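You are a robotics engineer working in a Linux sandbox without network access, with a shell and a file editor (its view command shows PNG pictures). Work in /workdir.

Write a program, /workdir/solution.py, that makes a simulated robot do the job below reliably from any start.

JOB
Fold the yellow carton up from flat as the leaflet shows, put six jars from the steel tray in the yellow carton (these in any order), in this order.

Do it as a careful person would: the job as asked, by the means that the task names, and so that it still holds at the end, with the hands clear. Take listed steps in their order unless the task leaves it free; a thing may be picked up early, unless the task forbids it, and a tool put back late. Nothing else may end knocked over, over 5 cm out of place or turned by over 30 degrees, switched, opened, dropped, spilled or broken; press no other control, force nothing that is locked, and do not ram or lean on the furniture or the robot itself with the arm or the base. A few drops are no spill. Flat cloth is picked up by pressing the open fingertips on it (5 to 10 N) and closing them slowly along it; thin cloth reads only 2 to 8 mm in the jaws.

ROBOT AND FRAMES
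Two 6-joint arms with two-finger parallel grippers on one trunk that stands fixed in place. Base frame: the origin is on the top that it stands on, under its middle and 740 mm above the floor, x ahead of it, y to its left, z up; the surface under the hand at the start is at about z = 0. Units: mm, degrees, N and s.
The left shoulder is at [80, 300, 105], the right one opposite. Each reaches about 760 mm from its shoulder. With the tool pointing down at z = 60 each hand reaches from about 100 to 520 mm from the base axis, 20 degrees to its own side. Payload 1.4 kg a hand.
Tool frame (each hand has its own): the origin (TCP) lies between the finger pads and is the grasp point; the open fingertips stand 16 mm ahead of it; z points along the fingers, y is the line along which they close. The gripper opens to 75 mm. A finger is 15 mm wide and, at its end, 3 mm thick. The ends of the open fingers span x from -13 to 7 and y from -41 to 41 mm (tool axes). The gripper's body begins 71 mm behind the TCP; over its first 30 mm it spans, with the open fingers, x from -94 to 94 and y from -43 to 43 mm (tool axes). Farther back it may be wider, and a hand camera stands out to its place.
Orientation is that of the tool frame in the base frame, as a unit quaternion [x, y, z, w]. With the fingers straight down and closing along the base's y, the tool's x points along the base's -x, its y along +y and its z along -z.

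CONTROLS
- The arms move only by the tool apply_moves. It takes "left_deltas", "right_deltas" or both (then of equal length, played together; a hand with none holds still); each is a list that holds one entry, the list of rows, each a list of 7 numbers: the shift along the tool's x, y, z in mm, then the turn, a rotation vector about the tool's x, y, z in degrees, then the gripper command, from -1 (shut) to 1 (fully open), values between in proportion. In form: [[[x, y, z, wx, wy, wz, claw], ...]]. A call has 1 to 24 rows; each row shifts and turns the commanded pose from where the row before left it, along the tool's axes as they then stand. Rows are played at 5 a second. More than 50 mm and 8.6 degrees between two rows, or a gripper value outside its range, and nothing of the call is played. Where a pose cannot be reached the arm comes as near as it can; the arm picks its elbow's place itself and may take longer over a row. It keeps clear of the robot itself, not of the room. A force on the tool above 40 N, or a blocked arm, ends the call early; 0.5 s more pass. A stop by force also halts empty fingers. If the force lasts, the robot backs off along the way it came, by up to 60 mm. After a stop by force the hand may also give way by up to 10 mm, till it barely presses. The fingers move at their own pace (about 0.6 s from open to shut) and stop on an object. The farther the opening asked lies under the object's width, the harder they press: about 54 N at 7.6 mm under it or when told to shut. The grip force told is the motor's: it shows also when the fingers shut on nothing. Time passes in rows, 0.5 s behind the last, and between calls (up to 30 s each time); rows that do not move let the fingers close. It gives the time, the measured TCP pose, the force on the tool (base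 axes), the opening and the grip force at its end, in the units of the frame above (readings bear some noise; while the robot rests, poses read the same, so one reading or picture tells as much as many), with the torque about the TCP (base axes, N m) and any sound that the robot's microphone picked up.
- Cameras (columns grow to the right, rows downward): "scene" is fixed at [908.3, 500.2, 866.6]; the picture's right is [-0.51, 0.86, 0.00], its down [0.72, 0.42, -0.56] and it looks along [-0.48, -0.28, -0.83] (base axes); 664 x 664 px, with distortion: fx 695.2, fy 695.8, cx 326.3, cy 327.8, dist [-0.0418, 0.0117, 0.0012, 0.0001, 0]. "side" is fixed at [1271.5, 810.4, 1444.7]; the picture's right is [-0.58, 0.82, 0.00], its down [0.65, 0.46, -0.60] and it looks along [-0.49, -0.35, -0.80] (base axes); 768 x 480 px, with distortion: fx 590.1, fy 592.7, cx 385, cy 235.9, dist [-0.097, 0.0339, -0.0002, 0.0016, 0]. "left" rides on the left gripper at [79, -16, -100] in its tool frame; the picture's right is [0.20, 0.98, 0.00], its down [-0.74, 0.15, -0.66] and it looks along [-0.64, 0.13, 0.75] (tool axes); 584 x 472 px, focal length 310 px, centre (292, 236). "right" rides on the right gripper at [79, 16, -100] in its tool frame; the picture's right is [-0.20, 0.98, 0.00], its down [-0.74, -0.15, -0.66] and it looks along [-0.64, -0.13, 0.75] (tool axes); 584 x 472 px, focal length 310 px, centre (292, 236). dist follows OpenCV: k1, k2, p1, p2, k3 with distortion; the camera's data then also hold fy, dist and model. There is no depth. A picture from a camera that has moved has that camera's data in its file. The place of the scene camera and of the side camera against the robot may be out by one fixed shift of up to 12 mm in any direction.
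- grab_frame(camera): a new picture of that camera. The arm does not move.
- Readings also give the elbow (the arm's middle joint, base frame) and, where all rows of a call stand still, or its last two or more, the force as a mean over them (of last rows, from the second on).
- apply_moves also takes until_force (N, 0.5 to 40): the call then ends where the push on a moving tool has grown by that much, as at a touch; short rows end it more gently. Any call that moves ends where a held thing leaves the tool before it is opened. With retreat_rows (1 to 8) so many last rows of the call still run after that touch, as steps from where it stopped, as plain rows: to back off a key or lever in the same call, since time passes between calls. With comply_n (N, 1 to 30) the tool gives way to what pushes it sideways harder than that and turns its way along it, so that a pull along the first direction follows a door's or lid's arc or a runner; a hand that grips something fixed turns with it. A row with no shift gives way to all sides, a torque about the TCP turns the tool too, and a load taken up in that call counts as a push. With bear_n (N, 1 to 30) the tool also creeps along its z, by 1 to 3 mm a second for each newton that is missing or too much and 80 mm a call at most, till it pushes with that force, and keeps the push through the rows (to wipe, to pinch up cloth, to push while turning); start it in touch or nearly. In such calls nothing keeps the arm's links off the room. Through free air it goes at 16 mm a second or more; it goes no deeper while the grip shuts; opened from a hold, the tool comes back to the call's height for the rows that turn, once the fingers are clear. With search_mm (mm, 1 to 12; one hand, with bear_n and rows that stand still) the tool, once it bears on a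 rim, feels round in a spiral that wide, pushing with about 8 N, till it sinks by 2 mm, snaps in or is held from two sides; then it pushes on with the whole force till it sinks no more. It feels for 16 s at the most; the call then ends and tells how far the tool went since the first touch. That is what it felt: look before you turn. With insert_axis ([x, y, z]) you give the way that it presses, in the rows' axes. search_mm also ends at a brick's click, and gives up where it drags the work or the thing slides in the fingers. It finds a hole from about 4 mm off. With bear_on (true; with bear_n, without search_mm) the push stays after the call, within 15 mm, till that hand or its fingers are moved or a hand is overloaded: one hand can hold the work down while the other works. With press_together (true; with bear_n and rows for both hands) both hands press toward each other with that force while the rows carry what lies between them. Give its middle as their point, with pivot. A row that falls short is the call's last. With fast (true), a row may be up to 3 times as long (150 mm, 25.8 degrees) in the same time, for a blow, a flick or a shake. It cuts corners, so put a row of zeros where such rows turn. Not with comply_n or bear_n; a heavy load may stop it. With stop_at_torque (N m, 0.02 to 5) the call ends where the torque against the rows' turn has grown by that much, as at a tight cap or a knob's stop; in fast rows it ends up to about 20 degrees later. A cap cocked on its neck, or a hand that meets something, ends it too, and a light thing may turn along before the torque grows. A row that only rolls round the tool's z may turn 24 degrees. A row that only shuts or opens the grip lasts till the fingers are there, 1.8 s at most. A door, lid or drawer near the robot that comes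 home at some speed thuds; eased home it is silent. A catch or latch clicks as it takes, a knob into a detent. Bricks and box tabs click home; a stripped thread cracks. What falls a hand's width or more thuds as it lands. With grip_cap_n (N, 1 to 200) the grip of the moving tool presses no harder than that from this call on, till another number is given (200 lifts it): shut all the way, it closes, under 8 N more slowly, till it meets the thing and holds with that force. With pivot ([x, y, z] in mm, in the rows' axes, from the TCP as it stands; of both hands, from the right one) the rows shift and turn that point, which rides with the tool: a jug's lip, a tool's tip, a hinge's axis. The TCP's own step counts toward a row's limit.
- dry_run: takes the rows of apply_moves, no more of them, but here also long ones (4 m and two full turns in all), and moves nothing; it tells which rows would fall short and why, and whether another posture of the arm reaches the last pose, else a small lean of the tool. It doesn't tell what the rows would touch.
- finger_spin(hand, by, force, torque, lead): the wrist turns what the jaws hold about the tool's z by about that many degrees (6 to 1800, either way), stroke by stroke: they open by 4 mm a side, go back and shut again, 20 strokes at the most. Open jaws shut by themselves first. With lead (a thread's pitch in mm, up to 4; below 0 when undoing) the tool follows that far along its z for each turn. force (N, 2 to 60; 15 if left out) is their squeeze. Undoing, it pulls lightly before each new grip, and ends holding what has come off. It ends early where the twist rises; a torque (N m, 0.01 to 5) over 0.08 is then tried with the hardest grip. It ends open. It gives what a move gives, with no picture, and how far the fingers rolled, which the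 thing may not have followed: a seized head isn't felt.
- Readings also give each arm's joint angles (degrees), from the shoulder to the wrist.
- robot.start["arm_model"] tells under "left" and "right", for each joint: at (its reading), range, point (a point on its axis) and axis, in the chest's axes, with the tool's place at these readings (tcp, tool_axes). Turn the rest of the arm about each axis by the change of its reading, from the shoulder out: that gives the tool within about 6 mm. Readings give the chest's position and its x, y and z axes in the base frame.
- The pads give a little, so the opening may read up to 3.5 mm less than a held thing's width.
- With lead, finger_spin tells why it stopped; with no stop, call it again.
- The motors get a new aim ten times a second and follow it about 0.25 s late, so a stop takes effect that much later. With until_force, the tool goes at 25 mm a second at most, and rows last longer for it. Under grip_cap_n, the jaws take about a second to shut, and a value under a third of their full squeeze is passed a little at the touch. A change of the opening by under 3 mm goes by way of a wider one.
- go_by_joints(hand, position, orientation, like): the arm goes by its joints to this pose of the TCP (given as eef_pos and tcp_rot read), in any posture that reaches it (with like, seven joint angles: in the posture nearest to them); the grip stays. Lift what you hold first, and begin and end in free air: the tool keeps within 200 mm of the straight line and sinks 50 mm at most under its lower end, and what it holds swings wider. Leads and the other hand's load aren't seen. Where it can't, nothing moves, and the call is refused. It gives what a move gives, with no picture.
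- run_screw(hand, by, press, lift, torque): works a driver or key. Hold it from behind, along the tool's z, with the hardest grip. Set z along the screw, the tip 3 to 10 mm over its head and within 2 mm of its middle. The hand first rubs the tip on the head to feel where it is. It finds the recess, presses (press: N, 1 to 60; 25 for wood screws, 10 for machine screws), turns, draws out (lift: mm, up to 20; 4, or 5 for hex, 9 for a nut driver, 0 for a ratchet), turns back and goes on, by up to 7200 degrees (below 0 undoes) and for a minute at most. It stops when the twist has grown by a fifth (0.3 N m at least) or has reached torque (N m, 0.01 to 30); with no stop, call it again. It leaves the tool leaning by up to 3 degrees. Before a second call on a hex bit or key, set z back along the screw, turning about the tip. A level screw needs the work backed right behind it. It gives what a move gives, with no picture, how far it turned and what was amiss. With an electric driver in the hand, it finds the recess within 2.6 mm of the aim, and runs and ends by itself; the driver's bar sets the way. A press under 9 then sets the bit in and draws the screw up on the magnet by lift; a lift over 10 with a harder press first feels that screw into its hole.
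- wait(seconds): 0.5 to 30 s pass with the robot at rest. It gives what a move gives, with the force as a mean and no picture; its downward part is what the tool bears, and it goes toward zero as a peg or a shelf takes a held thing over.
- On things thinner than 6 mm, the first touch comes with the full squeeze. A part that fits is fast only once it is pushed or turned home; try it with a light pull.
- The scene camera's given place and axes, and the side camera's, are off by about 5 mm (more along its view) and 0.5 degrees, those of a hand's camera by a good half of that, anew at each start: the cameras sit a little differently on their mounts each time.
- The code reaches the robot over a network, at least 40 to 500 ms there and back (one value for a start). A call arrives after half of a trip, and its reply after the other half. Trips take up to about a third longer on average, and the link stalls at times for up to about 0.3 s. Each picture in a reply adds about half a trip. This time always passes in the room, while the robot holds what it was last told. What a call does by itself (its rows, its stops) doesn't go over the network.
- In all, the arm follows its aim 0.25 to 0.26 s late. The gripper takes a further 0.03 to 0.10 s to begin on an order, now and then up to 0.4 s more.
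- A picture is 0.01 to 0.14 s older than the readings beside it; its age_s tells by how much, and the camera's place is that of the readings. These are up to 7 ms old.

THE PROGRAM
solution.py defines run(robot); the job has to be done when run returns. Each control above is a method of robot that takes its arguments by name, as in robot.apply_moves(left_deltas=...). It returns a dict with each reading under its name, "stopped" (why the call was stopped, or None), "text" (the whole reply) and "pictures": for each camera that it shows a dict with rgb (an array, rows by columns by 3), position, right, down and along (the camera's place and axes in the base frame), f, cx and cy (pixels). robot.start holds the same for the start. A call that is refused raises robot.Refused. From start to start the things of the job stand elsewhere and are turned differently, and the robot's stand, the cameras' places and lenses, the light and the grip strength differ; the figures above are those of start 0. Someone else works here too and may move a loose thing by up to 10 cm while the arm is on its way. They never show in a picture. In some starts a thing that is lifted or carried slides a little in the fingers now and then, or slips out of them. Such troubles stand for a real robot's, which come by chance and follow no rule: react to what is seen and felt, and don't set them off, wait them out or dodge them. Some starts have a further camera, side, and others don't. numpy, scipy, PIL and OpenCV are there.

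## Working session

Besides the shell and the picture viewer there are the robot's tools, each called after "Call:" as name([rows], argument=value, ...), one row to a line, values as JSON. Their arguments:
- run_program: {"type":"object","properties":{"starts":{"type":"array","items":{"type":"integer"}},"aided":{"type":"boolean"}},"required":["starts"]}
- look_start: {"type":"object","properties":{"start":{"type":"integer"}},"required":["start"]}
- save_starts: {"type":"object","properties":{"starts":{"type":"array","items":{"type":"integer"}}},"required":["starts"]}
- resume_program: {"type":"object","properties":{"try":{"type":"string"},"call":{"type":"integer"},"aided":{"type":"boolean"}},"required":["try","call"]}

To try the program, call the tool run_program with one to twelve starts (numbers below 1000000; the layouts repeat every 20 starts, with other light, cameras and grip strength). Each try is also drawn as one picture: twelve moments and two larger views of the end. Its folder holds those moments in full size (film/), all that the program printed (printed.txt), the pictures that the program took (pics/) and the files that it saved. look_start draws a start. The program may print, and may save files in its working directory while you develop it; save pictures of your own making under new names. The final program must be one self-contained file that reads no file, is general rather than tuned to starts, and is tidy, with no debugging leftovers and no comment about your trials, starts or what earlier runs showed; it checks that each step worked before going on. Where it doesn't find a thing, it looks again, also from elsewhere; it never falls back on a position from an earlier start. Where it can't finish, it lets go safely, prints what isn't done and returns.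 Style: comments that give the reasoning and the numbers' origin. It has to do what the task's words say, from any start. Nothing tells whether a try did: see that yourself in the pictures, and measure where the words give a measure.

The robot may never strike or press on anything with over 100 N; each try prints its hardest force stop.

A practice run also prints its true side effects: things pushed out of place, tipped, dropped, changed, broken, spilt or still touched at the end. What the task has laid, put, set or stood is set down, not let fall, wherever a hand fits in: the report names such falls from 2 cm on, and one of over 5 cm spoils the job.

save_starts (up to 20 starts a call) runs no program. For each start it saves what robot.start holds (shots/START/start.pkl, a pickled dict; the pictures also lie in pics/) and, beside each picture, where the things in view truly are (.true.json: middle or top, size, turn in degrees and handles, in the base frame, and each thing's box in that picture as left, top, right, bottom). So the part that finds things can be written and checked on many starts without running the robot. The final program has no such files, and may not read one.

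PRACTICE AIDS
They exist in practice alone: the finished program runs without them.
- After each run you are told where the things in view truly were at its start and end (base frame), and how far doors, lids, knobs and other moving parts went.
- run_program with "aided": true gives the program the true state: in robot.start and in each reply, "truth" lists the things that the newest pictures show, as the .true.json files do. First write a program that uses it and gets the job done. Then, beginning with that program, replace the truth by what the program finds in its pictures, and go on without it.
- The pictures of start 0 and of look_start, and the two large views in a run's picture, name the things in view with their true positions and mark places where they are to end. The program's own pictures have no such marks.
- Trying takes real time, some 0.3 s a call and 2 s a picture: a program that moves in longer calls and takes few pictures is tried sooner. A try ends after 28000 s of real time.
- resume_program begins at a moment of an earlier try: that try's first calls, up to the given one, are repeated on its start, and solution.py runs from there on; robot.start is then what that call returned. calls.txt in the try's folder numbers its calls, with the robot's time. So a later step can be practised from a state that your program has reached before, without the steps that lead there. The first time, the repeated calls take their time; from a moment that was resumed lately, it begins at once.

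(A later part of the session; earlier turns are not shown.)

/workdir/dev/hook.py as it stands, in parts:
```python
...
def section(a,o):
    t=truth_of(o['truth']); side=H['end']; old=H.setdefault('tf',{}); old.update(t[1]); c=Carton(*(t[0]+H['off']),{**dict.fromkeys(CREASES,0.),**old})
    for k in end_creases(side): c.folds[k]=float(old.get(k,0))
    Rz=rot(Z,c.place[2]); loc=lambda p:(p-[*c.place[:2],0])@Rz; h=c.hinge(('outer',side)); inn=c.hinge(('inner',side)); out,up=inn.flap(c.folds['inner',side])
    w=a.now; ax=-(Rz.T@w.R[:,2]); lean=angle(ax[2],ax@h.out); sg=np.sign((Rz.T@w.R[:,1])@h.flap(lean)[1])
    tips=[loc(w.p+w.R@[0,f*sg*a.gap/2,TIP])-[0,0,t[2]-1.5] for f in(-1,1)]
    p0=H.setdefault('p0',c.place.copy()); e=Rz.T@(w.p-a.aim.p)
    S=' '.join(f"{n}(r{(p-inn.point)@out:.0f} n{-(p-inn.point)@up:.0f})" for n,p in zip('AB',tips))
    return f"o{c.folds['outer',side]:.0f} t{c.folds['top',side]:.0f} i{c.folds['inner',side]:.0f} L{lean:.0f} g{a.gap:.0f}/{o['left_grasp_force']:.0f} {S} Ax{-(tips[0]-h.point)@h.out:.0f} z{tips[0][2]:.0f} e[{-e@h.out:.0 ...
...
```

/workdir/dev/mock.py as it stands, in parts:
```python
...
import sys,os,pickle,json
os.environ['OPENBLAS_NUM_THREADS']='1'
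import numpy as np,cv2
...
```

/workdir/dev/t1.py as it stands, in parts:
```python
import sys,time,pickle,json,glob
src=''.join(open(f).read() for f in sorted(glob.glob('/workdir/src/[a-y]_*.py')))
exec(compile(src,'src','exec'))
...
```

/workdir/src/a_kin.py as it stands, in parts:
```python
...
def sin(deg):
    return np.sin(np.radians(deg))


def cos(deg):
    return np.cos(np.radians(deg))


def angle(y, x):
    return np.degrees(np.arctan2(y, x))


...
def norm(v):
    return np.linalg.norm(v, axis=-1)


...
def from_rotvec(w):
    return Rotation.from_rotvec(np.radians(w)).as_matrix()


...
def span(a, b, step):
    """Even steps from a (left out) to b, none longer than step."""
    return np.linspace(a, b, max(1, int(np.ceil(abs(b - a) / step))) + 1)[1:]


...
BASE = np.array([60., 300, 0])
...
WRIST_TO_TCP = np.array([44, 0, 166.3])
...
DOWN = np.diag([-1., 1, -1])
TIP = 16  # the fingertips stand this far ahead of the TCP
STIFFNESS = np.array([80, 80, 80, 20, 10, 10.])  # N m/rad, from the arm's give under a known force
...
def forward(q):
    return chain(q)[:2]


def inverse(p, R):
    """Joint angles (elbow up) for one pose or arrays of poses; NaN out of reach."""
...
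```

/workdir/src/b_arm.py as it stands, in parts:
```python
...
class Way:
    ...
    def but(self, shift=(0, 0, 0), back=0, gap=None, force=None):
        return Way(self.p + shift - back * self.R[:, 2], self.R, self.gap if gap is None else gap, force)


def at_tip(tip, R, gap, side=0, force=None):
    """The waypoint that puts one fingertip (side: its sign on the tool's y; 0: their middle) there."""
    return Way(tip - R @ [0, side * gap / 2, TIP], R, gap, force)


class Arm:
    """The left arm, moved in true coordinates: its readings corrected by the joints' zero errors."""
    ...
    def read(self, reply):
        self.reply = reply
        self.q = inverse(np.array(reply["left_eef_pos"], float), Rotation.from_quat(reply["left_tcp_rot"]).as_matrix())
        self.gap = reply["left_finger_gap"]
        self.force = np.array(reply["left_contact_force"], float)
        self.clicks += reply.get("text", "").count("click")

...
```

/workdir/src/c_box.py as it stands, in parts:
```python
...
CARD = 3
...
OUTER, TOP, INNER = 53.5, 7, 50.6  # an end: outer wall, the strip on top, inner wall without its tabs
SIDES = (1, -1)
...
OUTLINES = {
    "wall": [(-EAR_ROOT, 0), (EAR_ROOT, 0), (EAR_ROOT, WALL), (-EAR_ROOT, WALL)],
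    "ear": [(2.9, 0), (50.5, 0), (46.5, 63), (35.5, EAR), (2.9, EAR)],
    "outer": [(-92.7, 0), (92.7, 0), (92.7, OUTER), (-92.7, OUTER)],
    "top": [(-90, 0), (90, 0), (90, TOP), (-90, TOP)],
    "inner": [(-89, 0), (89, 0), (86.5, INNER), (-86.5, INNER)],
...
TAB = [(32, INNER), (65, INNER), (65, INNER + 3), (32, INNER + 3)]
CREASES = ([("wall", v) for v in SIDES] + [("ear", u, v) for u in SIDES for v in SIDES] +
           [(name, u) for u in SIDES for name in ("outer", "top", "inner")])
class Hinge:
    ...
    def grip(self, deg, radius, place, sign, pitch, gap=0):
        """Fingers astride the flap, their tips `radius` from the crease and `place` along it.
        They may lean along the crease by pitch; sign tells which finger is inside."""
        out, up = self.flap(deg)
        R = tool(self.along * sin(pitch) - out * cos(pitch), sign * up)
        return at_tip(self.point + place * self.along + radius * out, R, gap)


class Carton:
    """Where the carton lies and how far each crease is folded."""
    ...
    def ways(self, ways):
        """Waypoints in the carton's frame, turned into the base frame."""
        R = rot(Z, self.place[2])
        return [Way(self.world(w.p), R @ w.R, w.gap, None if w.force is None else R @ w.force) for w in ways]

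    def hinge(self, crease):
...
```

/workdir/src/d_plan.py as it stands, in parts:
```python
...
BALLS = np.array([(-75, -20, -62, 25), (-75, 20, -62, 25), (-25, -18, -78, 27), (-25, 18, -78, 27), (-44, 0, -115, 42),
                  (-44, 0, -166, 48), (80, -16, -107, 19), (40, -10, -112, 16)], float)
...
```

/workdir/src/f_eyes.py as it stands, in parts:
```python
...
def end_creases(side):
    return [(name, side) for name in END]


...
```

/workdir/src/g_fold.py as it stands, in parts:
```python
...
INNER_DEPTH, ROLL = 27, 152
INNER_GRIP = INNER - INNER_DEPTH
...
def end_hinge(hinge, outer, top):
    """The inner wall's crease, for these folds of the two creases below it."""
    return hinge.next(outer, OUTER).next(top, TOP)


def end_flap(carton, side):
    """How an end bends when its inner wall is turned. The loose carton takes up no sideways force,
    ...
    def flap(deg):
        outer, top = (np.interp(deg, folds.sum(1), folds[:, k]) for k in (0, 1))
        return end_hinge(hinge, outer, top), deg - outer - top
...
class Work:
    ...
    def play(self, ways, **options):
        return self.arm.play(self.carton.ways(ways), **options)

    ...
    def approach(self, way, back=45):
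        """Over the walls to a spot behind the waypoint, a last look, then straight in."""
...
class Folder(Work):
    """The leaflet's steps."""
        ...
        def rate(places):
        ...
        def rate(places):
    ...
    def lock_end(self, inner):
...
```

View /workdir/runs/027_start8/film.png

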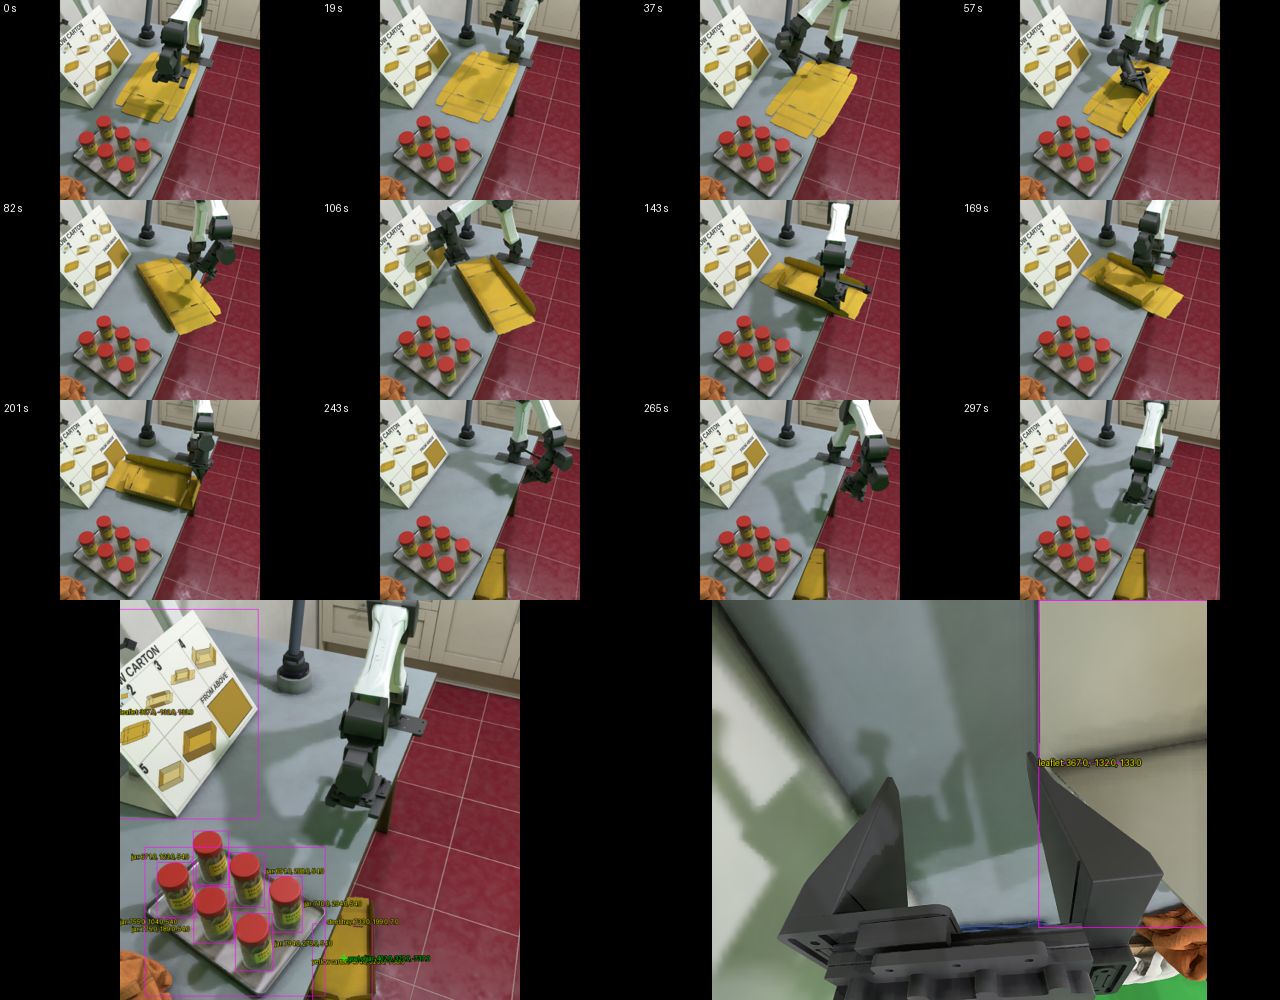

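```bash
cd /workdir && rm -rf runs/027_start8/pics runs/027_start8/shots.pkl
cat > dev/phys.py <<'E'
# my own physics model of the left arm, fingers and carton (from measured numbers)
import os; os.environ['OPENBLAS_NUM_THREADS']='1'
import glob,mujoco
for f in sorted(glob.glob('/workdir/src/[a-y]_*.py')): exec(compile(open(f).read(),f,'exec'))
def S(v,k=.001): return ' '.join(f'{x*k:.6f}' for x in np.ravel(v))
def xml(P,place):
    assets=[]; 
    def mesh(name,pts,extra): assets.append(f'<mesh name="{name}" vertex="{S(pts)}"/>'); return f'<geom type="mesh" mesh="{name}" {extra}/>'
    c=Carton(0,0,0); card='class="card"'
    def box(lo,hi,extra=card): lo,hi=np.minimum(lo,hi),np.maximum(lo,hi); return f'<geom type="box" pos="{S((lo+hi)/2)}" size="{S((hi-lo)/2)}" {extra}/>'
    def body(k,parent,kids=''):
        h=c.hinge(k); n='_'.join(map(str,k)); pts=np.array(OUTLINES[k[0]],float)@[h.along,h.out]
        if k[0]=='ear': g=mesh(n,np.vstack([pts-1.5*Z,pts+1.5*Z]),card)
        else:
            if k[0]=='inner': pts=np.array([(-87.5,0),(87.5,INNER)])@[h.along,h.out]
            g=box(pts.min(0)-1.5*Z,pts.max(0)+1.5*Z)
        if k[0]=='inner':
            for v in SIDES: t=np.array(TAB,float)@[v*h.along,h.out]; g+=box(t.min(0)-1.5*Z,t.max(0)+1.5*Z)
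        return f'<body name="{n}" pos="{S(h.point-parent)}"><joint name="{n}" axis="{S(np.cross(h.out,h.up),1)}" damping="{.0002 if k[0]=="ear" else .001}" armature="2e-6" frictionloss="{.0005 if k[0]=="ear" else .002}"/>{g}{kids}</body>'
    pt=lambda k:c.hinge(k).point; o=np.zeros(3); a=lambda *x:np.array(x,float)
    fl=box(a(-122,-90,0),a(122,90,3))
    for u in SIDES:
        fl+=box(a(u*126.7,-90,0),a(u*130.5,90,3))+box(a(u*122,-30.4,0),a(u*126.7,30.4,3))+''.join(box(a(u*122,v*67,0),a(u*126.7,v*90,3)) for v in SIDES)
        fl+=body(('outer',u),o,body(('top',u),pt(('outer',u)),body(('inner',u),pt(('top',u)))))
        fl+=body(('wall',u),o,''.join(body(('ear',w,u),pt(('wall',u))) for w in SIDES))
    fing=''
    for s in SIDES:
        pts=[(x,s*y,z) for xs,z,th in(((-8,7),16,3),((-45,7),-35,14),((-60,7),-62,16)) for x in xs for y in(0,th)]
        fing+=f'<body name="f{s}" gravcomp="1"><joint name="f{s}" type="slide" axis="0 {s} 0" armature=".5" damping="60" range="0 .0376"/>'+mesh(f'f{s}',pts,f'mass=".05" contype="0" conaffinity="3" priority="2" condim="4" friction="{P["muf"]} .003 0"')+'</body>'
    balls=''.join(f'<geom type="sphere" pos="{S(b[:3])}" size="{b[3]*.0009}" mass="0" contype="0" conaffinity="3"/>' for b in BALLS)
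    J=lambda i,ax:f'<joint name="j{i}" axis="{ax}" armature="{.03 if i<3 else .003}" damping="{5 if i<3 else 1.5}" frictionloss="{P["fr"]*(.5 if i<3 else .06)}"/>'
    I=lambda m,p:f'<inertial mass="{m}" pos="{S(p)}" diaginertia=".002 .002 .002"/>'
    B=lambda p:f'<body gravcomp="1" pos="{S(p)}">'
    armx=(B(BASE)+J(0,'0 0 -1')+I(.3,o)+B([20,0,105])+J(1,'0 1 0')+I(1.4,[0,0,130])+B([0,0,264])+J(2,'0 1 0')+I(1,[120,0,50])+B([245,0,60])+J(3,'0 1 0')+I(.4,o)+B([0,0,-74])+J(4,'1 0 0')+I(.3,o)+B(o)+J(5,'0 0 1')+I(.6,[0,0,-60])+
      f'<body name="tcp" gravcomp="1" pos="{S(DOWN@WRIST_TO_TCP)}" quat="0 0 1 0">'+I(.01,o)+balls+fing+'</body>'*7)
    return f'''<mujoco><compiler angle="radian"/><option timestep=".001" integrator="implicitfast" cone="elliptic" impratio="5" tolerance="1e-6"/>
<default><geom solref=".0025 1" solimp=".98 .98 .001"/><default class="card"><geom density="{P['rho']}" friction="{P['muc']} 0 0" contype="1" conaffinity="1"/></default></default>
<asset>{''.join(assets)}</asset><worldbody><geom type="box" pos=".4 -.124 -.02" size=".6 .5 .02" contype="2" conaffinity="1" priority="1" friction="{P['mut']} 0 0"/>{armx}
<body name="floor" pos="{S([*place[:2],0])}" euler="0 0 {np.radians(place[2])}"><freejoint/>{fl}</body></worldbody>
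<equality><joint joint1="f1" joint2="f-1" solref=".002 1" solimp=".99 .99 .001"/></equality>
<actuator>{''.join(f'<position joint="j{i}" kp="{k*P["k"]}"/>' for i,k in enumerate(STIFFNESS))}<position joint="f1" kp="28400" forcerange="-108 108"/></actuator></mujoco>'''
Q0=np.array([0,0,90,90,90,0.])
def params(rng):
    u=rng.uniform
    return dict(muf=u(1.05,1.4),mut=u(.3,.8),muc=u(.3,.6),rho=u(140,220),fr=u(.6,1.5),k=u(.9,1.1),My=u(.5,.9),hard=u(0,.06),net=u(.05,.5),gd=u(.03,.15),grip=u(.8,1.1))
class Sim:
    Refused=ZeroDivisionError
    def __init__(s,P,carton,q):
        s.P=P; m=s.m=mujoco.MjModel.from_xml_string(xml(P,carton.place)); d=s.d=mujoco.MjData(m)
        s.j=np.array([m.joint('_'.join(map(str,k))).id for k in CREASES]); s.qa=m.jnt_qposadr[s.j]; s.fa=m.joint('floor').qposadr[0] if 0 else 8
        rest=np.array([carton.folds[k] for k in CREASES]); d.qpos[s.qa]=np.radians(rest); s.mx=13+np.maximum(rest,0)/.6; s.off=np.zeros(len(rest))
        for i,k in enumerate(CREASES):
            if k[0]=='outer' and rest[i]>30: s.mx[i]=93; s.off[i]=rest[i]-48
        s.My=P['My']*.001*np.array([{'wall':255,'ear':48,'outer':185,'top':180,'inner':178}[k[0]] for k in CREASES])
        s.q=np.array(q,float); s.p,s.R=forward(s.q); d.qpos[:6]=d.ctrl[:6]=np.radians(s.q-Q0); d.qpos[6:8]=d.ctrl[6]=.0375; s.gap=75.; s.cap=200; s.clicked=set(); s.heard=''; s.hard=0; s.film=[]
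        s.fid=[m.body(n).id for n in('tcp','f1','f-1')]; s.run([],[],.3); s.start=s.reply()
    def carton(s):
        x=s.d.qpos[8:15]; R=Rotation.from_quat([*x[4:],x[3]]).as_matrix(); c=Carton(x[0]*1e3,x[1]*1e3,angle(R[1,0],R[0,0]),zip(CREASES,np.degrees(s.d.qpos[s.qa]))); c.R,c.p=R,x[:3]*1e3; c.tilt=np.degrees(np.arccos(min(1,R[2,2]))); return c
    def force(s):
        mujoco.mj_rnePostConstraint(s.m,s.d); return s.d.cfrc_ext[s.fid,3:].sum(0)
    def run(s,qs,gs,T):
        m,d,P=s.m,s.d,s.P; Q=np.radians(np.array([s.q]+qs)-Q0); G=[s.gap]+gs; tt=np.arange(0,T,.005); tq=np.arange(len(Q))*.2+.16
        C=np.column_stack([np.interp(tt,tq,Q[:,i]) for i in range(6)]); GG=np.array(G)[np.clip(np.ceil((tt-P['gd'])/.2).astype(int),0,len(gs))] if P['gd']>.09 else np.interp(tt,tq-.16+P['gd'],G)
        F=min(s.cap,54*P['grip']); m.actuator_forcerange[6]=[-2*F,108]
        for n in range(len(tt)):
            th=np.degrees(d.qpos[s.qa]); s.mx=np.maximum(s.mx,th); rest=.6*(s.mx-13)+s.off; rng=s.mx-rest; s.off+=.6*np.minimum(0,th-rest+rng)*.05
            m.jnt_stiffness[s.j]=s.My*(1+P['hard']*(s.mx-13)/90)/np.radians(rng); m.qpos_spring[s.qa]=np.radians(rest)
            d.ctrl[:6]=C[n]; d.ctrl[6]+=np.clip(GG[n]/2000-(.004 if GG[n]<.01 else 0)-d.ctrl[6],-.00031,.00031); d.ctrl[6]=max(d.ctrl[6],d.qpos[6]-.0045); mujoco.mj_step(m,d,5)
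            if n%10==0:
                for u in SIDES:
                    o,t,i=(th[CREASES.index(k)] for k in end_creases(u))
                    if u not in s.clicked and o>86 and t>79 and abs(t+i-180)<2: s.clicked.add(u); s.heard+=' heard: click, click'; s.tclick=d.time
                f=norm(s.force()); s.hard=max(s.hard,f)
                if n%40==0 and hasattr(s,'spy'): s.spy(s)
                if f>40 and qs: s.q=np.degrees(d.qpos[:6])+Q0; s.p,s.R=forward(s.q); return f'in row {int(tt[n]/.2)+1}: force'
        if qs: s.q,s.gap=qs[-1],gs[-1]
    def reply(s,stop=None):
        p,R=forward(np.degrees(s.d.qpos[:6])+Q0); t=(stop or '')+s.heard; s.heard=''
        return dict(left_eef_pos=p,left_tcp_rot=Rotation.from_matrix(R).as_quat(),left_finger_gap=s.d.qpos[6]*2000,left_contact_force=s.force(),left_grasp_force=-s.d.actuator_force[6]/2,text=t,stopped=stop,clock=s.d.time)
    def apply_moves(s,left_deltas,grip_cap_n=None):
        s.cap=grip_cap_n or s.cap; qs,gs=[],[]
        for r in left_deltas[0]:
            s.p=s.p+s.R@r[:3]; s.R=s.R@from_rotvec(r[3:6]); qs.append(inverse(s.p,s.R)); gs.append((r[6]+1)*37.5)
        stop=s.run(qs,gs,.2*len(qs)+.5); s.run([],[],s.P['net']*.5+.5*bool(stop)); return s.reply(stop)
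    def wait(s,seconds): s.run([],[],min(seconds,1)); return s.reply()
    def section(s,side):
        c=s.carton(); loc=lambda p:(p-c.p)@c.R; h=c.hinge(('outer',side)); inn=c.hinge(('inner',side)); out,up=inn.flap(c.folds['inner',side])
        p,R=forward(np.degrees(s.d.qpos[:6])+Q0); ax=-c.R.T@R[:,2]; lean=angle(ax[2],ax@h.out); sg=np.sign((c.R.T@R[:,1])@h.flap(lean)[1]); g=s.d.qpos[6]*2000
        tips=[loc(p+R@[0,f*sg*g/2,TIP]) for f in(-1,1)]; p0=s.__dict__.setdefault('p0',c.p); F=c.R.T@-s.force()
        T=' '.join(f"{n}(r{(p-inn.point)@out:.0f} n{-(p-inn.point)@up:.0f})" for n,p in zip('AB',tips))
        return f"{s.d.time:.1f} o{c.folds['outer',side]:.0f} t{c.folds['top',side]:.0f} i{c.folds['inner',side]:.0f} L{lean:.0f} g{g:.0f} {T} Ax{-(tips[0]-h.point)@h.out:.0f} z{tips[0][2]:.0f} F[{-F@h.out:.0f},{-F[2]:.0f}] in{-(c.R.T@(c.p-p0))@h.out:.0f}"+(f' T{c.tilt:.0f}' if c.tilt>1 else '')
class TrueEyes(Eyes):
    def __init__(e,arm,sim,rng,noise):
        e.arm,e.sim,e.rng,e.noise=arm,sim,rng,noise; e.jars=np.zeros((0,2)); e.leaflet=np.array([360,-130.,0]); e.tray=np.array([740,200,0.]); e.edge=376; e.look(None)
    def look(e,guess,creases=()):
        c=e.sim.carton(); n=e.rng.normal; e.carton=Carton(*(c.place+e.noise*n(size=3)*[1.5,1.5,.6]),{k:v+e.noise*1.5*n()*(v>5) for k,v in c.folds.items()})
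    def confirm(e): pass
E
cat > dev/lock.py <<'E'
# Monte Carlo of one lock attempt: lock.py N [verbose seed]; experiments in dev/x.py
import sys,time; exec(open('/workdir/dev/phys.py').read())
if os.environ.get('X'): exec(open(os.environ['X']).read())
END0=eval(os.environ.get('END','(49,0,0)')); NOISE=float(os.environ.get('NOISE',1))
def trial(seed,verbose=0):
    rng=np.random.default_rng(seed); P=params(rng); u=rng.uniform
    f={k:{'wall':u(77,81),'ear':u(80,85),'outer':u(44,51)}.get(k[0],0) for k in CREASES}; f.update(zip(end_creases(1),END0))
    if seed%2: f.update({k:85 for k in CREASES[:2]})
    sim=Sim(P,Carton(u(335,400),u(215,230),u(86,94),f),[-20,10,110,70,90,0]); arm=Arm(sim); arm.shift=NOISE*rng.normal(size=3)*[1.5,1.5,1.5]
    eyes=TrueEyes(arm,sim,rng,NOISE); F=Folder(arm,eyes); F.bring=lambda rate:rate(F.carton.place[None])[1][0]; L=[]
    sim.spy=lambda s:L.append(s.section(1)); am=sim.apply_moves; C=[]
    def g(**k): o=am(**k); C.append(sim.section(1)+o['text']); return o
    sim.apply_moves=g; n=0
    try:
        while n<int(os.environ.get('TRIES',1)) and not sim.clicked: n+=1; F.lock_end(('inner',1))
    except Trouble as e: C.append(str(e))
    if verbose: print({k:round(v,2) for k,v in P.items()},arm.shift.round(1)); print('\n'.join(L[15::verbose-1] if verbose>1 else C))
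    return seed,bool(sim.clicked),round(sim.hard),n,C
if __name__=='__main__':
    if len(sys.argv)>2: trial(int(sys.argv[1]),int(sys.argv[2]))
    else:
        import multiprocessing as mp; t=time.time(); R=mp.Pool(2).map(trial,eval('np.r_['+sys.argv[1]+']'),1); bad=[r[0] for r in R if not r[1]]
        print(f'ok {len(R)-len(bad)}/{len(R)} bad',*bad[:25],'force',np.percentile([r[2] for r in R],[50,90,100]),'tries',np.bincount([r[3] for r in R]),f'{time.time()-t:.0f}s')
        for k in eval(os.environ.get('SHOW','()')): print(k,' | '.join(' '.join(r[4][k].split()[1:4])+'!'*(not r[1]) for r in R[:20] if len(r[4])>k))
E
time python3 dev/lock.py 0 1
```

```text
{'muf': 1.27, 'mut': 0.43, 'muc': 0.31, 'rho': 141.32, 'fr': 1.33, 'k': 1.08, 'My': 0.74, 'hard': 0.04, 'net': 0.29, 'gd': 0.14, 'grip': 1.04} [ 0.5 -1.8 -0. ]
1.9 o48 t-0 i-0 L68 g44 A(r63 n18) B(r48 n-24) Ax-96 z81 F[0,-0] in5
3.7 o48 t-0 i7 L68 g44 A(r38 n24) B(r28 n-19) Ax-82 z63 F[0,-0] in-1in row 6: force
6.1 o48 t2 i8 L117 g44 A(r69 n12) B(r31 n-11) Ax-87 z98 F[0,-0] in84in row 9: force
7.5 o48 t2 i8 L117 g44 A(r91 n-24) B(r53 n-46) Ax-69 z136 F[0,-0] in84
real	0m5.232s
user	0m4.212s
sys	0m0.280s
```

```bash
cd /workdir && sed -i 's/L\[15::verbose-1\]/L[int(os.environ.get("A",15)):int(os.environ.get("B",999)):verbose-1]/' dev/lock.py && A=0 B=16 python3 dev/lock.py 0 2; cat > /tmp/a.py <<'E'
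exec(open('/workdir/dev/phys.py').read())
rng=np.random.default_rng(0); P=params(rng)
f={k:{'wall':79,'ear':83,'outer':49}.get(k[0],0) for k in CREASES}
s=Sim(P,Carton(380,220,90,f),[-20,10,110,70,90,0])
print(s.carton().place,s.carton().tilt,s.d.site_xpos,s.d.xpos[s.fid[0]],forward(s.q)[0],s.d.xmat[s.fid[0]].round(2),forward(s.q)[1].round(2))
for c in s.d.contact: print(s.m.body(s.m.geom_bodyid[c.geom1]).name,s.m.body(s.m.geom_bodyid[c.geom2]).name,round(c.dist*1e3,2),end='; ')
E
python3 /tmp/a.py
```

```text
{'muf': 1.27, 'mut': 0.43, 'muc': 0.31, 'rho': 141.32, 'fr': 1.33, 'k': 1.08, 'My': 0.74, 'hard': 0.04, 'net': 0.29, 'gd': 0.14, 'grip': 1.04} [ 0.5 -1.8 -0. ]
0.3 o48 t-0 i-0 L87 g75 A(r21 n19) B(r-27 n-34) Ax-68 z50 F[-0,-0] in0
0.5 o51 t2 i1 L91 g68 A(r20 n17) B(r-22 n-33) Ax-63 z55 F[0,-0] in0 T4
0.7 o49 t-0 i-0 L85 g44 A(r42 n-5) B(r15 n-37) Ax-63 z82 F[0,-0] in5
0.9 o48 t-0 i-0 L81 g44 A(r69 n-19) B(r45 n-54) Ax-73 z110 F[0,-0] in5
1.1 o48 t-0 i-0 L77 g44 A(r78 n-13) B(r57 n-51) Ax-83 z113 F[0,-0] in5
1.3 o48 t-0 i-0 L73 g44 A(r66 n12) B(r48 n-28) Ax-94 z88 F[0,-0] in5
1.5 o48 t-0 i-0 L70 g44 A(r62 n19) B(r46 n-22) Ax-96 z80 F[0,-0] in5
1.7 o48 t-0 i-0 L69 g44 A(r63 n18) B(r47 n-23) Ax-96 z81 F[0,-0] in5
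1.8 o48 t-0 i-0 L69 g44 A(r63 n18) B(r47 n-24) Ax-96 z81 F[0,-0] in5
2.0 o48 t-0 i-0 L68 g44 A(r63 n18) B(r48 n-24) Ax-96 z81 F[0,-0] in5
2.2 o48 t-0 i-0 L68 g44 A(r63 n18) B(r48 n-23) Ax-96 z81 F[0,-0] in5
2.4 o48 t-0 i-0 L69 g44 A(r56 n25) B(r41 n-16) Ax-97 z72 F[0,-0] in5
2.6 o48 t-0 i-0 L69 g37 A(r42 n25) B(r29 n-9) Ax-87 z61 F[0,-0] in5
2.8 o45 t-0 i-0 L69 g12 A(r35 n9) B(r30 n-2) Ax-74 z62 F[0,-0] in5
3.0 o34 t10 i25 L68 g-0 A(r34 n-1) B(r34 n-0) Ax-61 z68 F[-14,-2] in0
3.0 o33 t10 i23 L68 g-0 A(r34 n0) B(r34 n0) Ax-64 z67 F[-33,-12] in1
[378.58254335 218.8155806   89.83718504] 0.000564289482829795 [] [0.26953793 0.3772871  0.06929291] [269.51400262 376.25686061  65.44198779] [-0.93 -0.34 -0.16 -0.33  0.94 -0.06  0.17  0.   -0.99] [[-0.93 -0.34 -0.16]
 [-0.34  0.94 -0.06]
 [ 0.17  0.   -0.98]]
world floor -0.0; world floor -0.0; world floor -0.0; world floor -0.0; world floor -0.0; world floor -0.0; world floor -0.0; world floor -0.0; world floor -0.0; world floor -0.0; world floor -0.0; world floor -0.0; world floor -0.0; world floor -0.0; world floor -0.0; world floor -0.0; world floor -0.0; world floor -0.0; wall_1 f-1 -0.02; 
```

```bash
cd /workdir && sed -i 's/solimp=".98 .98 .001"/solimp=".994 .994 .001"/' dev/phys.py && sed -i 's/\[-20,10,110,70,90,0\]/[-20,5,80,70,90,0]/' dev/lock.py && python3 - <<'P'
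s=open('dev/phys.py').read()
s=s.replace("f=norm(s.force()); s.hard","s.fs=.6*getattr(s,'fs',0)+.4*s.force(); f=norm(s.fs); s.hard")
open('dev/phys.py','w').write(s)
P
python3 dev/lock.py 0 1;  python3 dev/lock.py 1 1; SHOW="2,3,4,5" python3 dev/lock.py 0:20
```

```text
{'muf': 1.27, 'mut': 0.43, 'muc': 0.31, 'rho': 141.32, 'fr': 1.33, 'k': 1.08, 'My': 0.74, 'hard': 0.04, 'net': 0.29, 'gd': 0.14, 'grip': 1.04} [ 0.5 -1.8 -0. ]
1.9 o48 t-0 i-0 L69 g44 A(r61 n14) B(r46 n-28) Ax-92 z83 F[0,-0] in0
3.6 o48 t-0 i5 L68 g44 A(r31 n17) B(r19 n-25) Ax-73 z60 F[0,-0] in-9in row 5: force
6.6 o80 t49 i23 L151 g-1 A(r24 n-1) B(r24 n0) Ax17 z70 F[-6,-24] in10
12.1 o85 t96 i19 L125 g-3 A(r26 n2) B(r23 n2) Ax27 z47 F[-1,4] in10
17.1 o88 t82 i90 L88 g16 A(r41 n-14) B(r43 n1) Ax-2 z13 F[-2,5] in7
18.4 o89 t97 i83 L89 g9 A(r42 n-8) B(r42 n0) Ax-2 z12 F[1,0] in5 heard: click, click
19.6 o89 t91 i89 L90 g10 A(r42 n-9) B(r42 n1) Ax-2 z13 F[-2,-0] in4
20.7 o89 t93 i87 L90 g60 A(r43 n-35) B(r43 n25) Ax-28 z12 F[0,-0] in4
22.3 o89 t92 i88 L90 g60 A(r-14 n-34) B(r-13 n26) Ax-28 z69 F[0,-0] in4
{'muf': 1.23, 'mut': 0.78, 'muc': 0.34, 'rho': 215.89, 'fr': 0.88, 'k': 0.98, 'My': 0.83, 'hard': 0.02, 'net': 0.3, 'gd': 0.03, 'grip': 1.03} [ 1.3  0.5 -1.2]
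1.9 o47 t-0 i-0 L69 g44 A(r61 n17) B(r45 n-24) Ax-95 z80 F[0,-0] in-0
3.6 o58 t5 i9 L72 g-3 A(r25 n-2) B(r25 n2) Ax-38 z77 F[-25,-11] in-41
5.1 o54 t1 i4 L68 g44 A(r49 n2) B(r42 n-42) Ax-62 z92 F[1,0] in-38
ok 5/20 bad 1 2 3 5 6 7 10 11 13 14 15 16 17 18 19 force [ 31.   64.8 105. ] tries [ 0 20] 62s
2 o80 t49 i23 | o54 t1 i4! | o48 t-0 i8! | o48 t-0 i6! | o81 t49 i23 | o49 t1 i7! | o48 t-0 i8! | o47 t-0 i6! | o79 t33 i39 | o80 t34 i38 | o48 t-0 i5! | o49 t5 i17! | o77 t45 i29 | o54 t1 i4! | o48 t-0 i4! | o51 t1 i7! | o48 t0 i2! | o47 t-0 i8! | o53 t5 i16! | o48 t5 i6!
3 o85 t96 i19 | o86 t87 i20 | o83 t79 i35 | o83 t83 i32 | o48 t-0 i9! | o81 t92 i23 | o48 t-0 i10! | o48 t5 i6!
4 o88 t82 i90 | o89 t85 i84 | o88 t83 i89 | o88 t84 i87 | o88 t82 i90
5 o89 t97 i83 | o89 t78 i102 | o89 t93 i87 | o89 t92 i89 | o89 t96 i84
```

```bash
cd /workdir && python3 - <<'P'
s=open('dev/phys.py').read()
s=s.replace("for xs,z,th in(((-8,7),16,3),((-45,7),-35,14),((-60,7),-62,16)) for x in xs for y in(0,th)]","for xs,z,th in(((-8,7),14,3),((-45,7),-35,14),((-60,7),-62,16)) for x in xs for y in(1,th)]\n        fx=f'contype=\"0\" conaffinity=\"3\" priority=\"2\" friction=\"{P[\"muf\"]} 0 0\"'\n        pad=''.join(f'<geom type=\"capsule\" size=\".0015\" fromto=\"{S([x,s*1.5,14.5,x2,s*1.5,-45])}\" mass=\"0\" {fx}/>' for x,x2 in((-6.5,-40),(5.5,5.5)))")
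s=s.replace("""f'mass=".05" contype="0" conaffinity="3" priority="2" condim="4" friction="{P["muf"]} .003 0"')+'</body>'""","""'mass=".05" '+fx)+pad+'</body>'""")
open('dev/phys.py','w').write(s)
P
python3 dev/lock.py 1 1; SHOW="2,3,4,5" python3 dev/lock.py 0:20
```

```text
{'muf': 1.23, 'mut': 0.78, 'muc': 0.34, 'rho': 215.89, 'fr': 0.88, 'k': 0.98, 'My': 0.83, 'hard': 0.02, 'net': 0.3, 'gd': 0.03, 'grip': 1.03} [ 1.3  0.5 -1.2]
1.9 o47 t-0 i-0 L69 g44 A(r61 n17) B(r45 n-24) Ax-95 z80 F[0,-0] in-0
3.6 o40 t10 i17 L67 g3 A(r26 n1) B(r26 n-1) Ax-57 z65 F[0,4] in-4
6.7 o80 t32 i39 L151 g3 A(r27 n1) B(r27 n-1) Ax16 z75 F[-1,0] in12
12.1 o80 t79 i32 L126 g-3 A(r27 n1) B(r24 n2) Ax24 z53 F[0,4] in12
17.2 o88 t84 i87 L87 g16 A(r38 n-15) B(r41 n1) Ax-2 z15 F[-2,2] in11
18.4 o89 t79 i101 L89 g10 A(r40 n-8) B(r40 n1) Ax-2 z16 F[-2,3] in11
19.7 o89 t78 i101 L88 g10 A(r40 n-9) B(r40 n1) Ax-2 z16 F[-2,2] in10
20.7 o89 t78 i101 L89 g10 A(r40 n-9) B(r40 n1) Ax-2 z16 F[-2,7] in10
21.8 o89 t78 i101 L89 g10 A(r41 n-9) B(r41 n1) Ax-2 z16 F[-2,13] in10
22.8 o89 t78 i101 L89 g10 A(r41 n-9) B(r41 n1) Ax-2 z15 F[-2,19] in10
23.9 o89 t78 i101 L89 g10 A(r48 n-9) B(r48 n1) Ax-2 z9 F[-2,20] in10
24.9 o89 t78 i101 L90 g60 A(r43 n-42) B(r45 n18) Ax-35 z13 F[0,-0] in10
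26.6 o89 t78 i101 L90 g60 A(r-17 n-40) B(r-16 n20) Ax-34 z73 F[0,-0] in10
ok 19/20 bad 1 force [ 8.  24.5 31. ] tries [ 0 20] 123s
2 o81 t34 i36 | o80 t32 i39! | o79 t29 i44 | o81 t24 i46 | o81 t28 i43 | o79 t28 i44 | o79 t36 i36 | o78 t33 i40 | o81 t47 i23 | o80 t21 i50 | o80 t20 i51 | o80 t33 i39 | o80 t44 i28 | o82 t39 i29 | o80 t31 i40 | o79 t33 i40 | o80 t34 i37 | o78 t20 i53 | o79 t44 i28 | o80 t38 i33
3 o84 t81 i32 | o80 t79 i32! | o85 t76 i40 | o79 t73 i41 | o85 t77 i37 | o80 t79 i38 | o85 t82 i31 | o83 t80 i34 | o85 t88 i19 | o83 t69 i44 | o85 t63 i47 | o80 t83 i35 | o83 t90 i23 | o82 t90 i24 | o85 t79 i35 | o79 t82 i34 | o81 t77 i33 | o80 t72 i48 | o84 t89 i24 | o80 t84 i28
4 o88 t83 i89 | o88 t84 i87! | o89 t81 i91 | o88 t83 i88 | o88 t85 i85 | o88 t83 i89 | o88 t83 i88 | o88 t82 i90 | o89 t84 i87 | o88 t84 i86 | o89 t84 i87 | o89 t82 i91 | o88 t83 i89 | o88 t83 i89 | o88 t84 i86 | o88 t83 i88 | o88 t85 i85 | o88 t82 i91 | o89 t83 i89 | o88 t83 i88
5 o89 t79 i101 | o89 t79 i101! | o89 t77 i103 | o89 t78 i102 | o89 t82 i98 | o89 t78 i102 | o89 t80 i101 | o89 t79 i101 | o89 t80 i100 | o89 t79 i101 | o89 t78 i102 | o89 t79 i102 | o89 t79 i101 | o89 t79 i102 | o89 t80 i100 | o89 t81 i99 | o89 t79 i101 | o89 t78 i102 | o89 t79 i101 | o89 t79 i102
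```

```bash
cd /workdir && python3 - <<'P'
s=open('dev/phys.py').read()
s=s.replace('range="0 .0376"/>','range="0 .0376" solreflimit=".004 1" solimplimit=".999 .999 .001"/>')
# bits: 1 card-card, 2 table, 4 fingers
s=s.replace('contype="1" conaffinity="1"/></default>','contype="5" conaffinity="1"/></default>').replace('contype="2" conaffinity="1" priority="1"','contype="4" conaffinity="2" priority="1"').replace('conaffinity="3"','conaffinity="4"')
s=s.replace("fl=box(a(-122,-90,0),a(122,90,3))","fl=box(a(-122,-90,0),a(122,90,3))+box(a(-130.5,-91.5,0),a(130.5,91.5,3),'mass=\"0\" contype=\"2\" conaffinity=\"0\"')")
s=s.replace("n='_'.join(map(str,k)); pts=","n='_'.join(map(str,k)); card='class=\"card\"'+(' contype=\"7\"' if k[0] in('inner','top') else ''); pts=").replace("g=box(pts.min(0)-1.5*Z,pts.max(0)+1.5*Z)","g=box(pts.min(0)-1.5*Z,pts.max(0)+1.5*Z,card)")
s=s.replace('timestep=".001"','timestep=".002"').replace('solref=".0025 1" solimp=".994 .994 .001"','solref=".004 1" solimp=".997 .997 .001"').replace('solref=".002 1" solimp=".99 .99 .001"','solref=".004 1" solimp=".995 .995 .001"')
s=s.replace('tt=np.arange(0,T,.005)','tt=np.arange(0,T,.01)').replace('-.00031,.00031','-.00062,.00062').replace('n%10==0','n%5==0').replace('n%40==0','n%20==0')
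s+='''
def contacts(s):
    o={}; f=np.zeros(6)
    for i,c in enumerate(s.d.contact):
        mujoco.mj_contactForce(s.m,s.d,i,f); k=s.m.body(s.m.geom_bodyid[c.geom1]).name+'/'+s.m.body(s.m.geom_bodyid[c.geom2]).name; o[k]=o.get(k,0)+f[0]
    return ' '.join(f'{k}:{v:.1f}' for k,v in o.items() if v>.05)
'''
open('dev/phys.py','w').write(s)
s=open('dev/lock.py').read()
s=s.replace("C.append(sim.section(1)+o['text'])","C.append(sim.section(1)+o['text']+(' '+contacts(sim))*bool(os.environ.get('CON')))")
open('dev/lock.py','w').write(s)
P
time CON=1 python3 dev/lock.py 1 1
```

```text
{'muf': 1.23, 'mut': 0.78, 'muc': 0.34, 'rho': 215.89, 'fr': 0.88, 'k': 0.98, 'My': 0.83, 'hard': 0.02, 'net': 0.3, 'gd': 0.03, 'grip': 1.03} [ 1.3  0.5 -1.2]
2.0 o47 t-0 i-0 L69 g44 A(r61 n17) B(r45 n-24) Ax-95 z80 F[0,-0] in0 world/floor:0.8
3.6 o26 t12 i28 L67 g3 A(r43 n1) B(r42 n-1) Ax-72 z68 F[1,5] in11 world/floor:5.3 f1/inner_1:54.8 f-1/inner_1:56.0
6.7 o67 t23 i62 L152 g3 A(r43 n1) B(r43 n-1) Ax16 z79 F[-1,1] in11 world/floor:2.0 f1/inner_1:55.7 f-1/inner_1:55.1 outer_1/ear_1_1:0.1
12.1 o63 t56 i65 L125 g-0 A(r47 n3) B(r47 n3) Ax27 z54 F[-1,4] in11 world/floor:4.9 f-1/inner_1:4.2 inner_1/ear_1_1:1.6 inner_1/ear_1_-1:1.6
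17.2 o69 t45 i48 L161 g15 A(r12 n1) B(r12 n-13) Ax-6 z63 F[-2,4] in99 T68 world/floor:3.3 world/top_1:0.9 f1/inner_1:2.3 f-1/ear_1_1:3.2 outer_1/ear_1_1:3.4 outer_1/ear_1_-1:0.1
18.4 o8 t40 i52 L99 g3 A(r17 n1) B(r17 n-1) Ax-57 z31 F[0,6] in61 T8 world/floor:4.4 world/top_1:2.1 f1/inner_1:55.8 f-1/inner_1:55.0
19.5 o24 t30 i37 L90 g60 A(r-11 n36) B(r-11 n-24) Ax-89 z18 F[0,2] in62 world/floor:2.5 tcp/inner_1:1.3
21.1 o44 t28 i33 L90 g60 A(r15 n51) B(r30 n-7) Ax-86 z72 F[-0,-0] in62 world/floor:0.7 f-1/inner_1:0.2
real	0m5.321s
user	0m5.179s
sys	0m0.117s
```

```bash
cd /workdir && cat > dev/x.py <<'E'
# steps, share of pitch, roll, lean, gap, finger, down, inward, slide, drag
PRESS = np.array([
    (0, 1, 62, ROLL, 3, -1, 6, 3, 0, 6), (2, 1, 64, 142, 18, -1, 6, 3, 0, 7), (4, 0.6, 72, 115, 36, -1, 7, 3, 0, 8),
    (4, 0.3, 100, 108, 36, -1, 8, 3, 0, 9), (4, 0.3, 100, 82, 36, -1, 8, 3, 0, 10), (3, 0.3, 98, 82, 0, -1, 8, 3, 0, 11),
    (6, 0.3, 96, 128, 0, 1, 6, 2, 0, 13), (6, 0.3, 96, 128, 72, 1, 6, 2, 0, 15), (4, 0.3, 108, 94, 72, 1, 7, 1, 0, 16),
    (4, 0.3, 128, 90, 44, 1, 8, 0, 2, 16), (3, 0.3, 150, 90, 28, 1, 8, 0, 6, 16), (3, 0.3, 165, 90, 20, 1, 6, 0, 10, 16)])
def press_way(hinge, sign, pitch, roll, lean, gap, finger, down, inward, slide, drag):
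    top = np.clip(roll - 12, 0, 92)
    inner = end_hinge(hinge, 90, top)
    out, up = inner.flap(roll - top)
    R = hinge.grip(lean, 0, 0, sign, pitch).R
    tip = inner.point + (INNER_GRIP + slide) * out - up * CARD / 2 - drag * hinge.out
    return at_tip(tip, R, gap, finger * sign, -down * Z - inward * hinge.out)
def roll_ways(carton, side, sign, pitch):
    hinge, flap = carton.hinge(("outer", side)), end_flap(carton, side)
    rest = min(ROLL, sum(carton.folds[crease] for crease in end_creases(side)))
    start = max(68, rest)
    R = hinge.grip(start, 0, 0, sign, pitch).R
    out, up = hinge.flap(start)
    def lifted(deg, spare=0):
        inner, fold = flap(deg)
        gap = CARD + INNER_DEPTH * sin(start - deg) / cos(start - deg)
        return at_tip(inner.point + INNER * inner.flap(fold)[0] - INNER_DEPTH * out + up * (gap - CARD) / 2, R, gap + spare)
    taken = [lifted(rest, 30)] * 2 + [lifted(rest, 10)] + [lifted(deg) for deg in np.linspace(rest, start, 3)] + [lifted(start, -CARD)] * 2
    pinched = []
    for deg in span(start, ROLL, 6):
        inner, fold = flap(deg) if deg < 118 else (end_hinge(hinge, 92, deg - 105), 13)
        down, inward, drag = (np.interp(deg, x, y) for x, y in (((105, 122), (0, 6)), ((85, 110), (0, 3)), ((100, ROLL), (0, 6))))
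        pinched.append(inner.grip(fold, INNER_GRIP, 0, sign, pitch).but(-drag * hinge.out, force=-down * Z - inward * hinge.out))
    rows = np.vstack([np.linspace(a[1:], b[1:], int(b[0]) + 1)[1:] for a, b in zip(PRESS, PRESS[1:])])
    pressed = [press_way(hinge, sign, pitch * share, *key) for share, *key in rows]
    for way, gap in zip(pressed[1:], rows[:, 3]):
        way.gap = gap
    return taken, pinched, pressed
def lock_end(self,inner):
    arm,side=self.arm,inner[1]; style=(-1,-10)
    taken, pinched, pressed = roll_ways(self.carton, side, *style)
    arm.play(self.approach(taken[0], 30) + self.carton.ways(taken[1:]))
    self.play(pinched,insist=True)
    self.play(pressed,insist=True)
    hinge=self.carton.hinge(('outer',side)); clicks=arm.clicks
    for slide,down,cap in ((12,2,12),(14,6,12),(16,12,12),(18,18,12),(18,24,12)):
        seat=press_way(hinge,style[0],0.3*style[1],180,90,8,1,down,0,slide,16); seat.gap=0
        self.play([seat]*3,insist=True,grip_cap_n=cap)
        if arm.clicks>clicks: break
    self.play([seat.but(gap=60)] * 2, insist=True, grip_cap_n=200)
Folder.lock_end=lock_end
E
X=dev/x.py A=12 python3 dev/lock.py 1 3
```

```text
{'muf': 1.23, 'mut': 0.78, 'muc': 0.34, 'rho': 215.89, 'fr': 0.88, 'k': 0.98, 'My': 0.83, 'hard': 0.02, 'net': 0.3, 'gd': 0.03, 'grip': 1.03} [ 1.3  0.5 -1.2]
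2.6 o47 t-0 i-0 L68 g43 A(r37 n22) B(r21 n-18) Ax-82 z58 F[0,-0] in0
3.0 o48 t0 i0 L68 g15 A(r28 n10) B(r23 n-4) Ax-67 z60 F[0,-0] in0
3.4 o42 t6 i6 L70 g6 A(r42 n4) B(r40 n-1) Ax-73 z74 F[3,4] in12
3.8 o43 t8 i9 L71 g3 A(r48 n2) B(r47 n-1) Ax-70 z83 F[1,3] in27 T1
4.2 o42 t9 i10 L69 g3 A(r48 n2) B(r47 n-1) Ax-70 z83 F[2,4] in28
4.4 o42 t9 i10 L69 g3 A(r48 n2) B(r47 n-1) Ax-70 z83 F[2,4] in28
4.8 o44 t11 i12 L73 g3 A(r48 n2) B(r47 n-1) Ax-64 z87 F[2,5] in28
5.2 o48 t15 i17 L84 g3 A(r48 n2) B(r48 n-1) Ax-49 z94 F[2,6] in28
5.6 o50 t15 i31 L96 g3 A(r48 n1) B(r48 n-1) Ax-35 z96 F[2,7] in28
6.0 o54 t15 i40 L108 g3 A(r48 n1) B(r48 n-2) Ax-19 z97 F[2,8] in28
6.4 o49 t23 i58 L120 g3 A(r48 n1) B(r48 n-2) Ax-8 z86 F[3,7] in28
6.8 o48 t36 i61 L131 g3 A(r48 n1) B(r48 n-2) Ax2 z76 F[2,6] in28
7.2 o50 t48 i60 L142 g3 A(r48 n1) B(r48 n-2) Ax10 z68 F[1,5] in28
7.6 o49 t54 i59 L150 g3 A(r48 n1) B(r49 n-2) Ax12 z65 F[0,5] in28
7.9 o49 t53 i58 L150 g3 A(r48 n1) B(r49 n-2) Ax11 z66 F[1,5] in28
8.3 o54 t56 i62 L145 g11 A(r48 n1) B(r53 n-8) Ax18 z59 F[-1,3] in28
8.7 o56 t56 i61 L134 g22 A(r48 n2) B(r62 n-15) Ax20 z59 F[-1,3] in28
9.1 o58 t56 i61 L121 g31 A(r48 n1) B(r73 n-16) Ax22 z58 F[-1,3] in28
9.5 o62 t59 i61 L111 g36 A(r48 n1) B(r82 n-10) Ax26 z54 F[-1,3] in28
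9.9 o64 t55 i66 L107 g36 A(r48 n1) B(r83 n-6) Ax28 z53 F[-2,9] in28
10.3 o64 t54 i68 L101 g36 A(r48 n2) B(r83 n-1) Ax28 z52 F[-2,8] in28
10.7 o64 t54 i67 L88 g36 A(r47 n2) B(r83 n7) Ax28 z53 F[-2,8] in28
11.1 o65 t55 i66 L80 g26 A(r47 n2) B(r72 n9) Ax28 z53 F[-1,6] in28
11.5 o67 t57 i65 L79 g2 A(r47 n2) B(r49 n3) Ax30 z52 F[-0,3] in28
11.9 o58 t53 i68 L90 g0 A(r52 n-3) B(r52 n-3) Ax27 z51 F[-7,-14] in47 T1
12.3 o49 t32 i35 L104 g-0 A(r26 n-81) B(r26 n-81) Ax48 z37 F[0,-0] in26
12.7 o48 t32 i35 L118 g-0 A(r23 n-81) B(r23 n-81) Ax46 z35 F[0,-0] in26
13.1 o48 t32 i35 L122 g-0 A(r23 n-73) B(r23 n-73) Ax39 z38 F[0,-0] in26
13.3 o48 t32 i35 L122 g-0 A(r23 n-72) B(r23 n-72) Ax38 z39 F[0,-0] in26
13.7 o48 t32 i35 L122 g22 A(r26 n-58) B(r22 n-79) Ax26 z48 F[0,-0] in26
14.1 o48 t32 i35 L122 g46 A(r32 n-36) B(r24 n-79) Ax9 z62 F[0,-0] in26
14.5 o48 t32 i35 L122 g70 A(r37 n-14) B(r25 n-80) Ax-9 z76 F[0,-0] in26
14.9 o38 t28 i32 L111 g72 A(r29 n-11) B(r12 n-77) Ax-30 z68 F[0,-0] in26
15.3 o28 t25 i29 L97 g72 A(r13 n-13) B(r-4 n-77) Ax-41 z47 F[-1,2] in26
15.7 o30 t27 i31 L92 g59 A(r3 n-23) B(r-1 n-79) Ax-27 z38 F[0,-0] in26
16.1 o33 t28 i32 L91 g45 A(r-3 n-32) B(r-2 n-74) Ax-17 z32 F[-0,1] in26
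16.5 o27 t32 i37 L91 g34 A(r-1 n-40) B(r2 n-73) Ax-11 z27 F[-0,2] in26
16.9 o23 t35 i40 L91 g26 A(r0 n-46) B(r4 n-70) Ax-7 z23 F[0,2] in26
17.3 o21 t35 i41 L91 g23 A(r-0 n-48) B(r2 n-69) Ax-6 z20 F[0,2] in26
17.6 o21 t35 i41 L91 g23 A(r-1 n-48) B(r2 n-69) Ax-7 z20 F[0,2] in26
18.0 o24 t28 i33 L92 g7 A(r-14 n-44) B(r-14 n-51) Ax-8 z19 F[3,2] in31
18.4 o22 t31 i35 L90 g3 A(r-9 n-42) B(r-9 n-45) Ax-11 z20 F[-1,2] in38
18.8 o22 t30 i35 L90 g3 A(r-9 n-42) B(r-9 n-45) Ax-12 z20 F[-1,2] in38
19.0 o22 t30 i35 L90 g3 A(r-9 n-42) B(r-10 n-45) Ax-12 z20 F[-1,2] in38
19.4 o22 t31 i34 L90 g3 A(r-9 n-42) B(r-10 n-45) Ax-12 z20 F[-0,7] in38
19.8 o22 t31 i35 L90 g3 A(r-9 n-42) B(r-9 n-45) Ax-12 z20 F[-0,7] in38
20.1 o21 t31 i35 L90 g3 A(r-9 n-42) B(r-9 n-45) Ax-12 z20 F[-0,7] in38
20.5 o21 t31 i35 L90 g3 A(r-9 n-42) B(r-9 n-45) Ax-12 z19 F[-0,8] in38
20.9 o18 t31 i35 L90 g3 A(r-9 n-43) B(r-9 n-46) Ax-12 z19 F[-0,12] in38
21.3 o16 t31 i35 L90 g3 A(r-9 n-43) B(r-10 n-46) Ax-12 z18 F[-1,12] in38
21.5 o15 t31 i35 L90 g3 A(r-9 n-43) B(r-10 n-46) Ax-12 z18 F[-1,12] in38
21.9 o14 t32 i34 L90 g3 A(r-11 n-43) B(r-11 n-46) Ax-12 z16 F[0,23] in38
22.3 o16 t31 i35 L90 g3 A(r-15 n-42) B(r-15 n-44) Ax-13 z12 F[0,16] in37
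22.6 o16 t31 i35 L90 g3 A(r-15 n-42) B(r-15 n-44) Ax-13 z12 F[0,16] in37
23.0 o15 t31 i35 L90 g3 A(r-15 n-42) B(r-15 n-44) Ax-13 z12 F[0,17] in37
23.4 o14 t31 i35 L90 g3 A(r-15 n-42) B(r-15 n-44) Ax-13 z12 F[1,21] in37
23.8 o13 t31 i35 L90 g3 A(r-15 n-42) B(r-16 n-44) Ax-13 z11 F[1,21] in37
24.0 o13 t31 i35 L90 g3 A(r-15 n-42) B(r-16 n-44) Ax-14 z11 F[1,20] in37
24.4 o33 t32 i35 L103 g40 A(r-17 n-36) B(r-19 n-75) Ax-15 z14 F[-2,3] in37 T15
24.8 o27 t29 i33 L90 g60 A(r-18 n-32) B(r-18 n-90) Ax-19 z14 F[-1,2] in23
```

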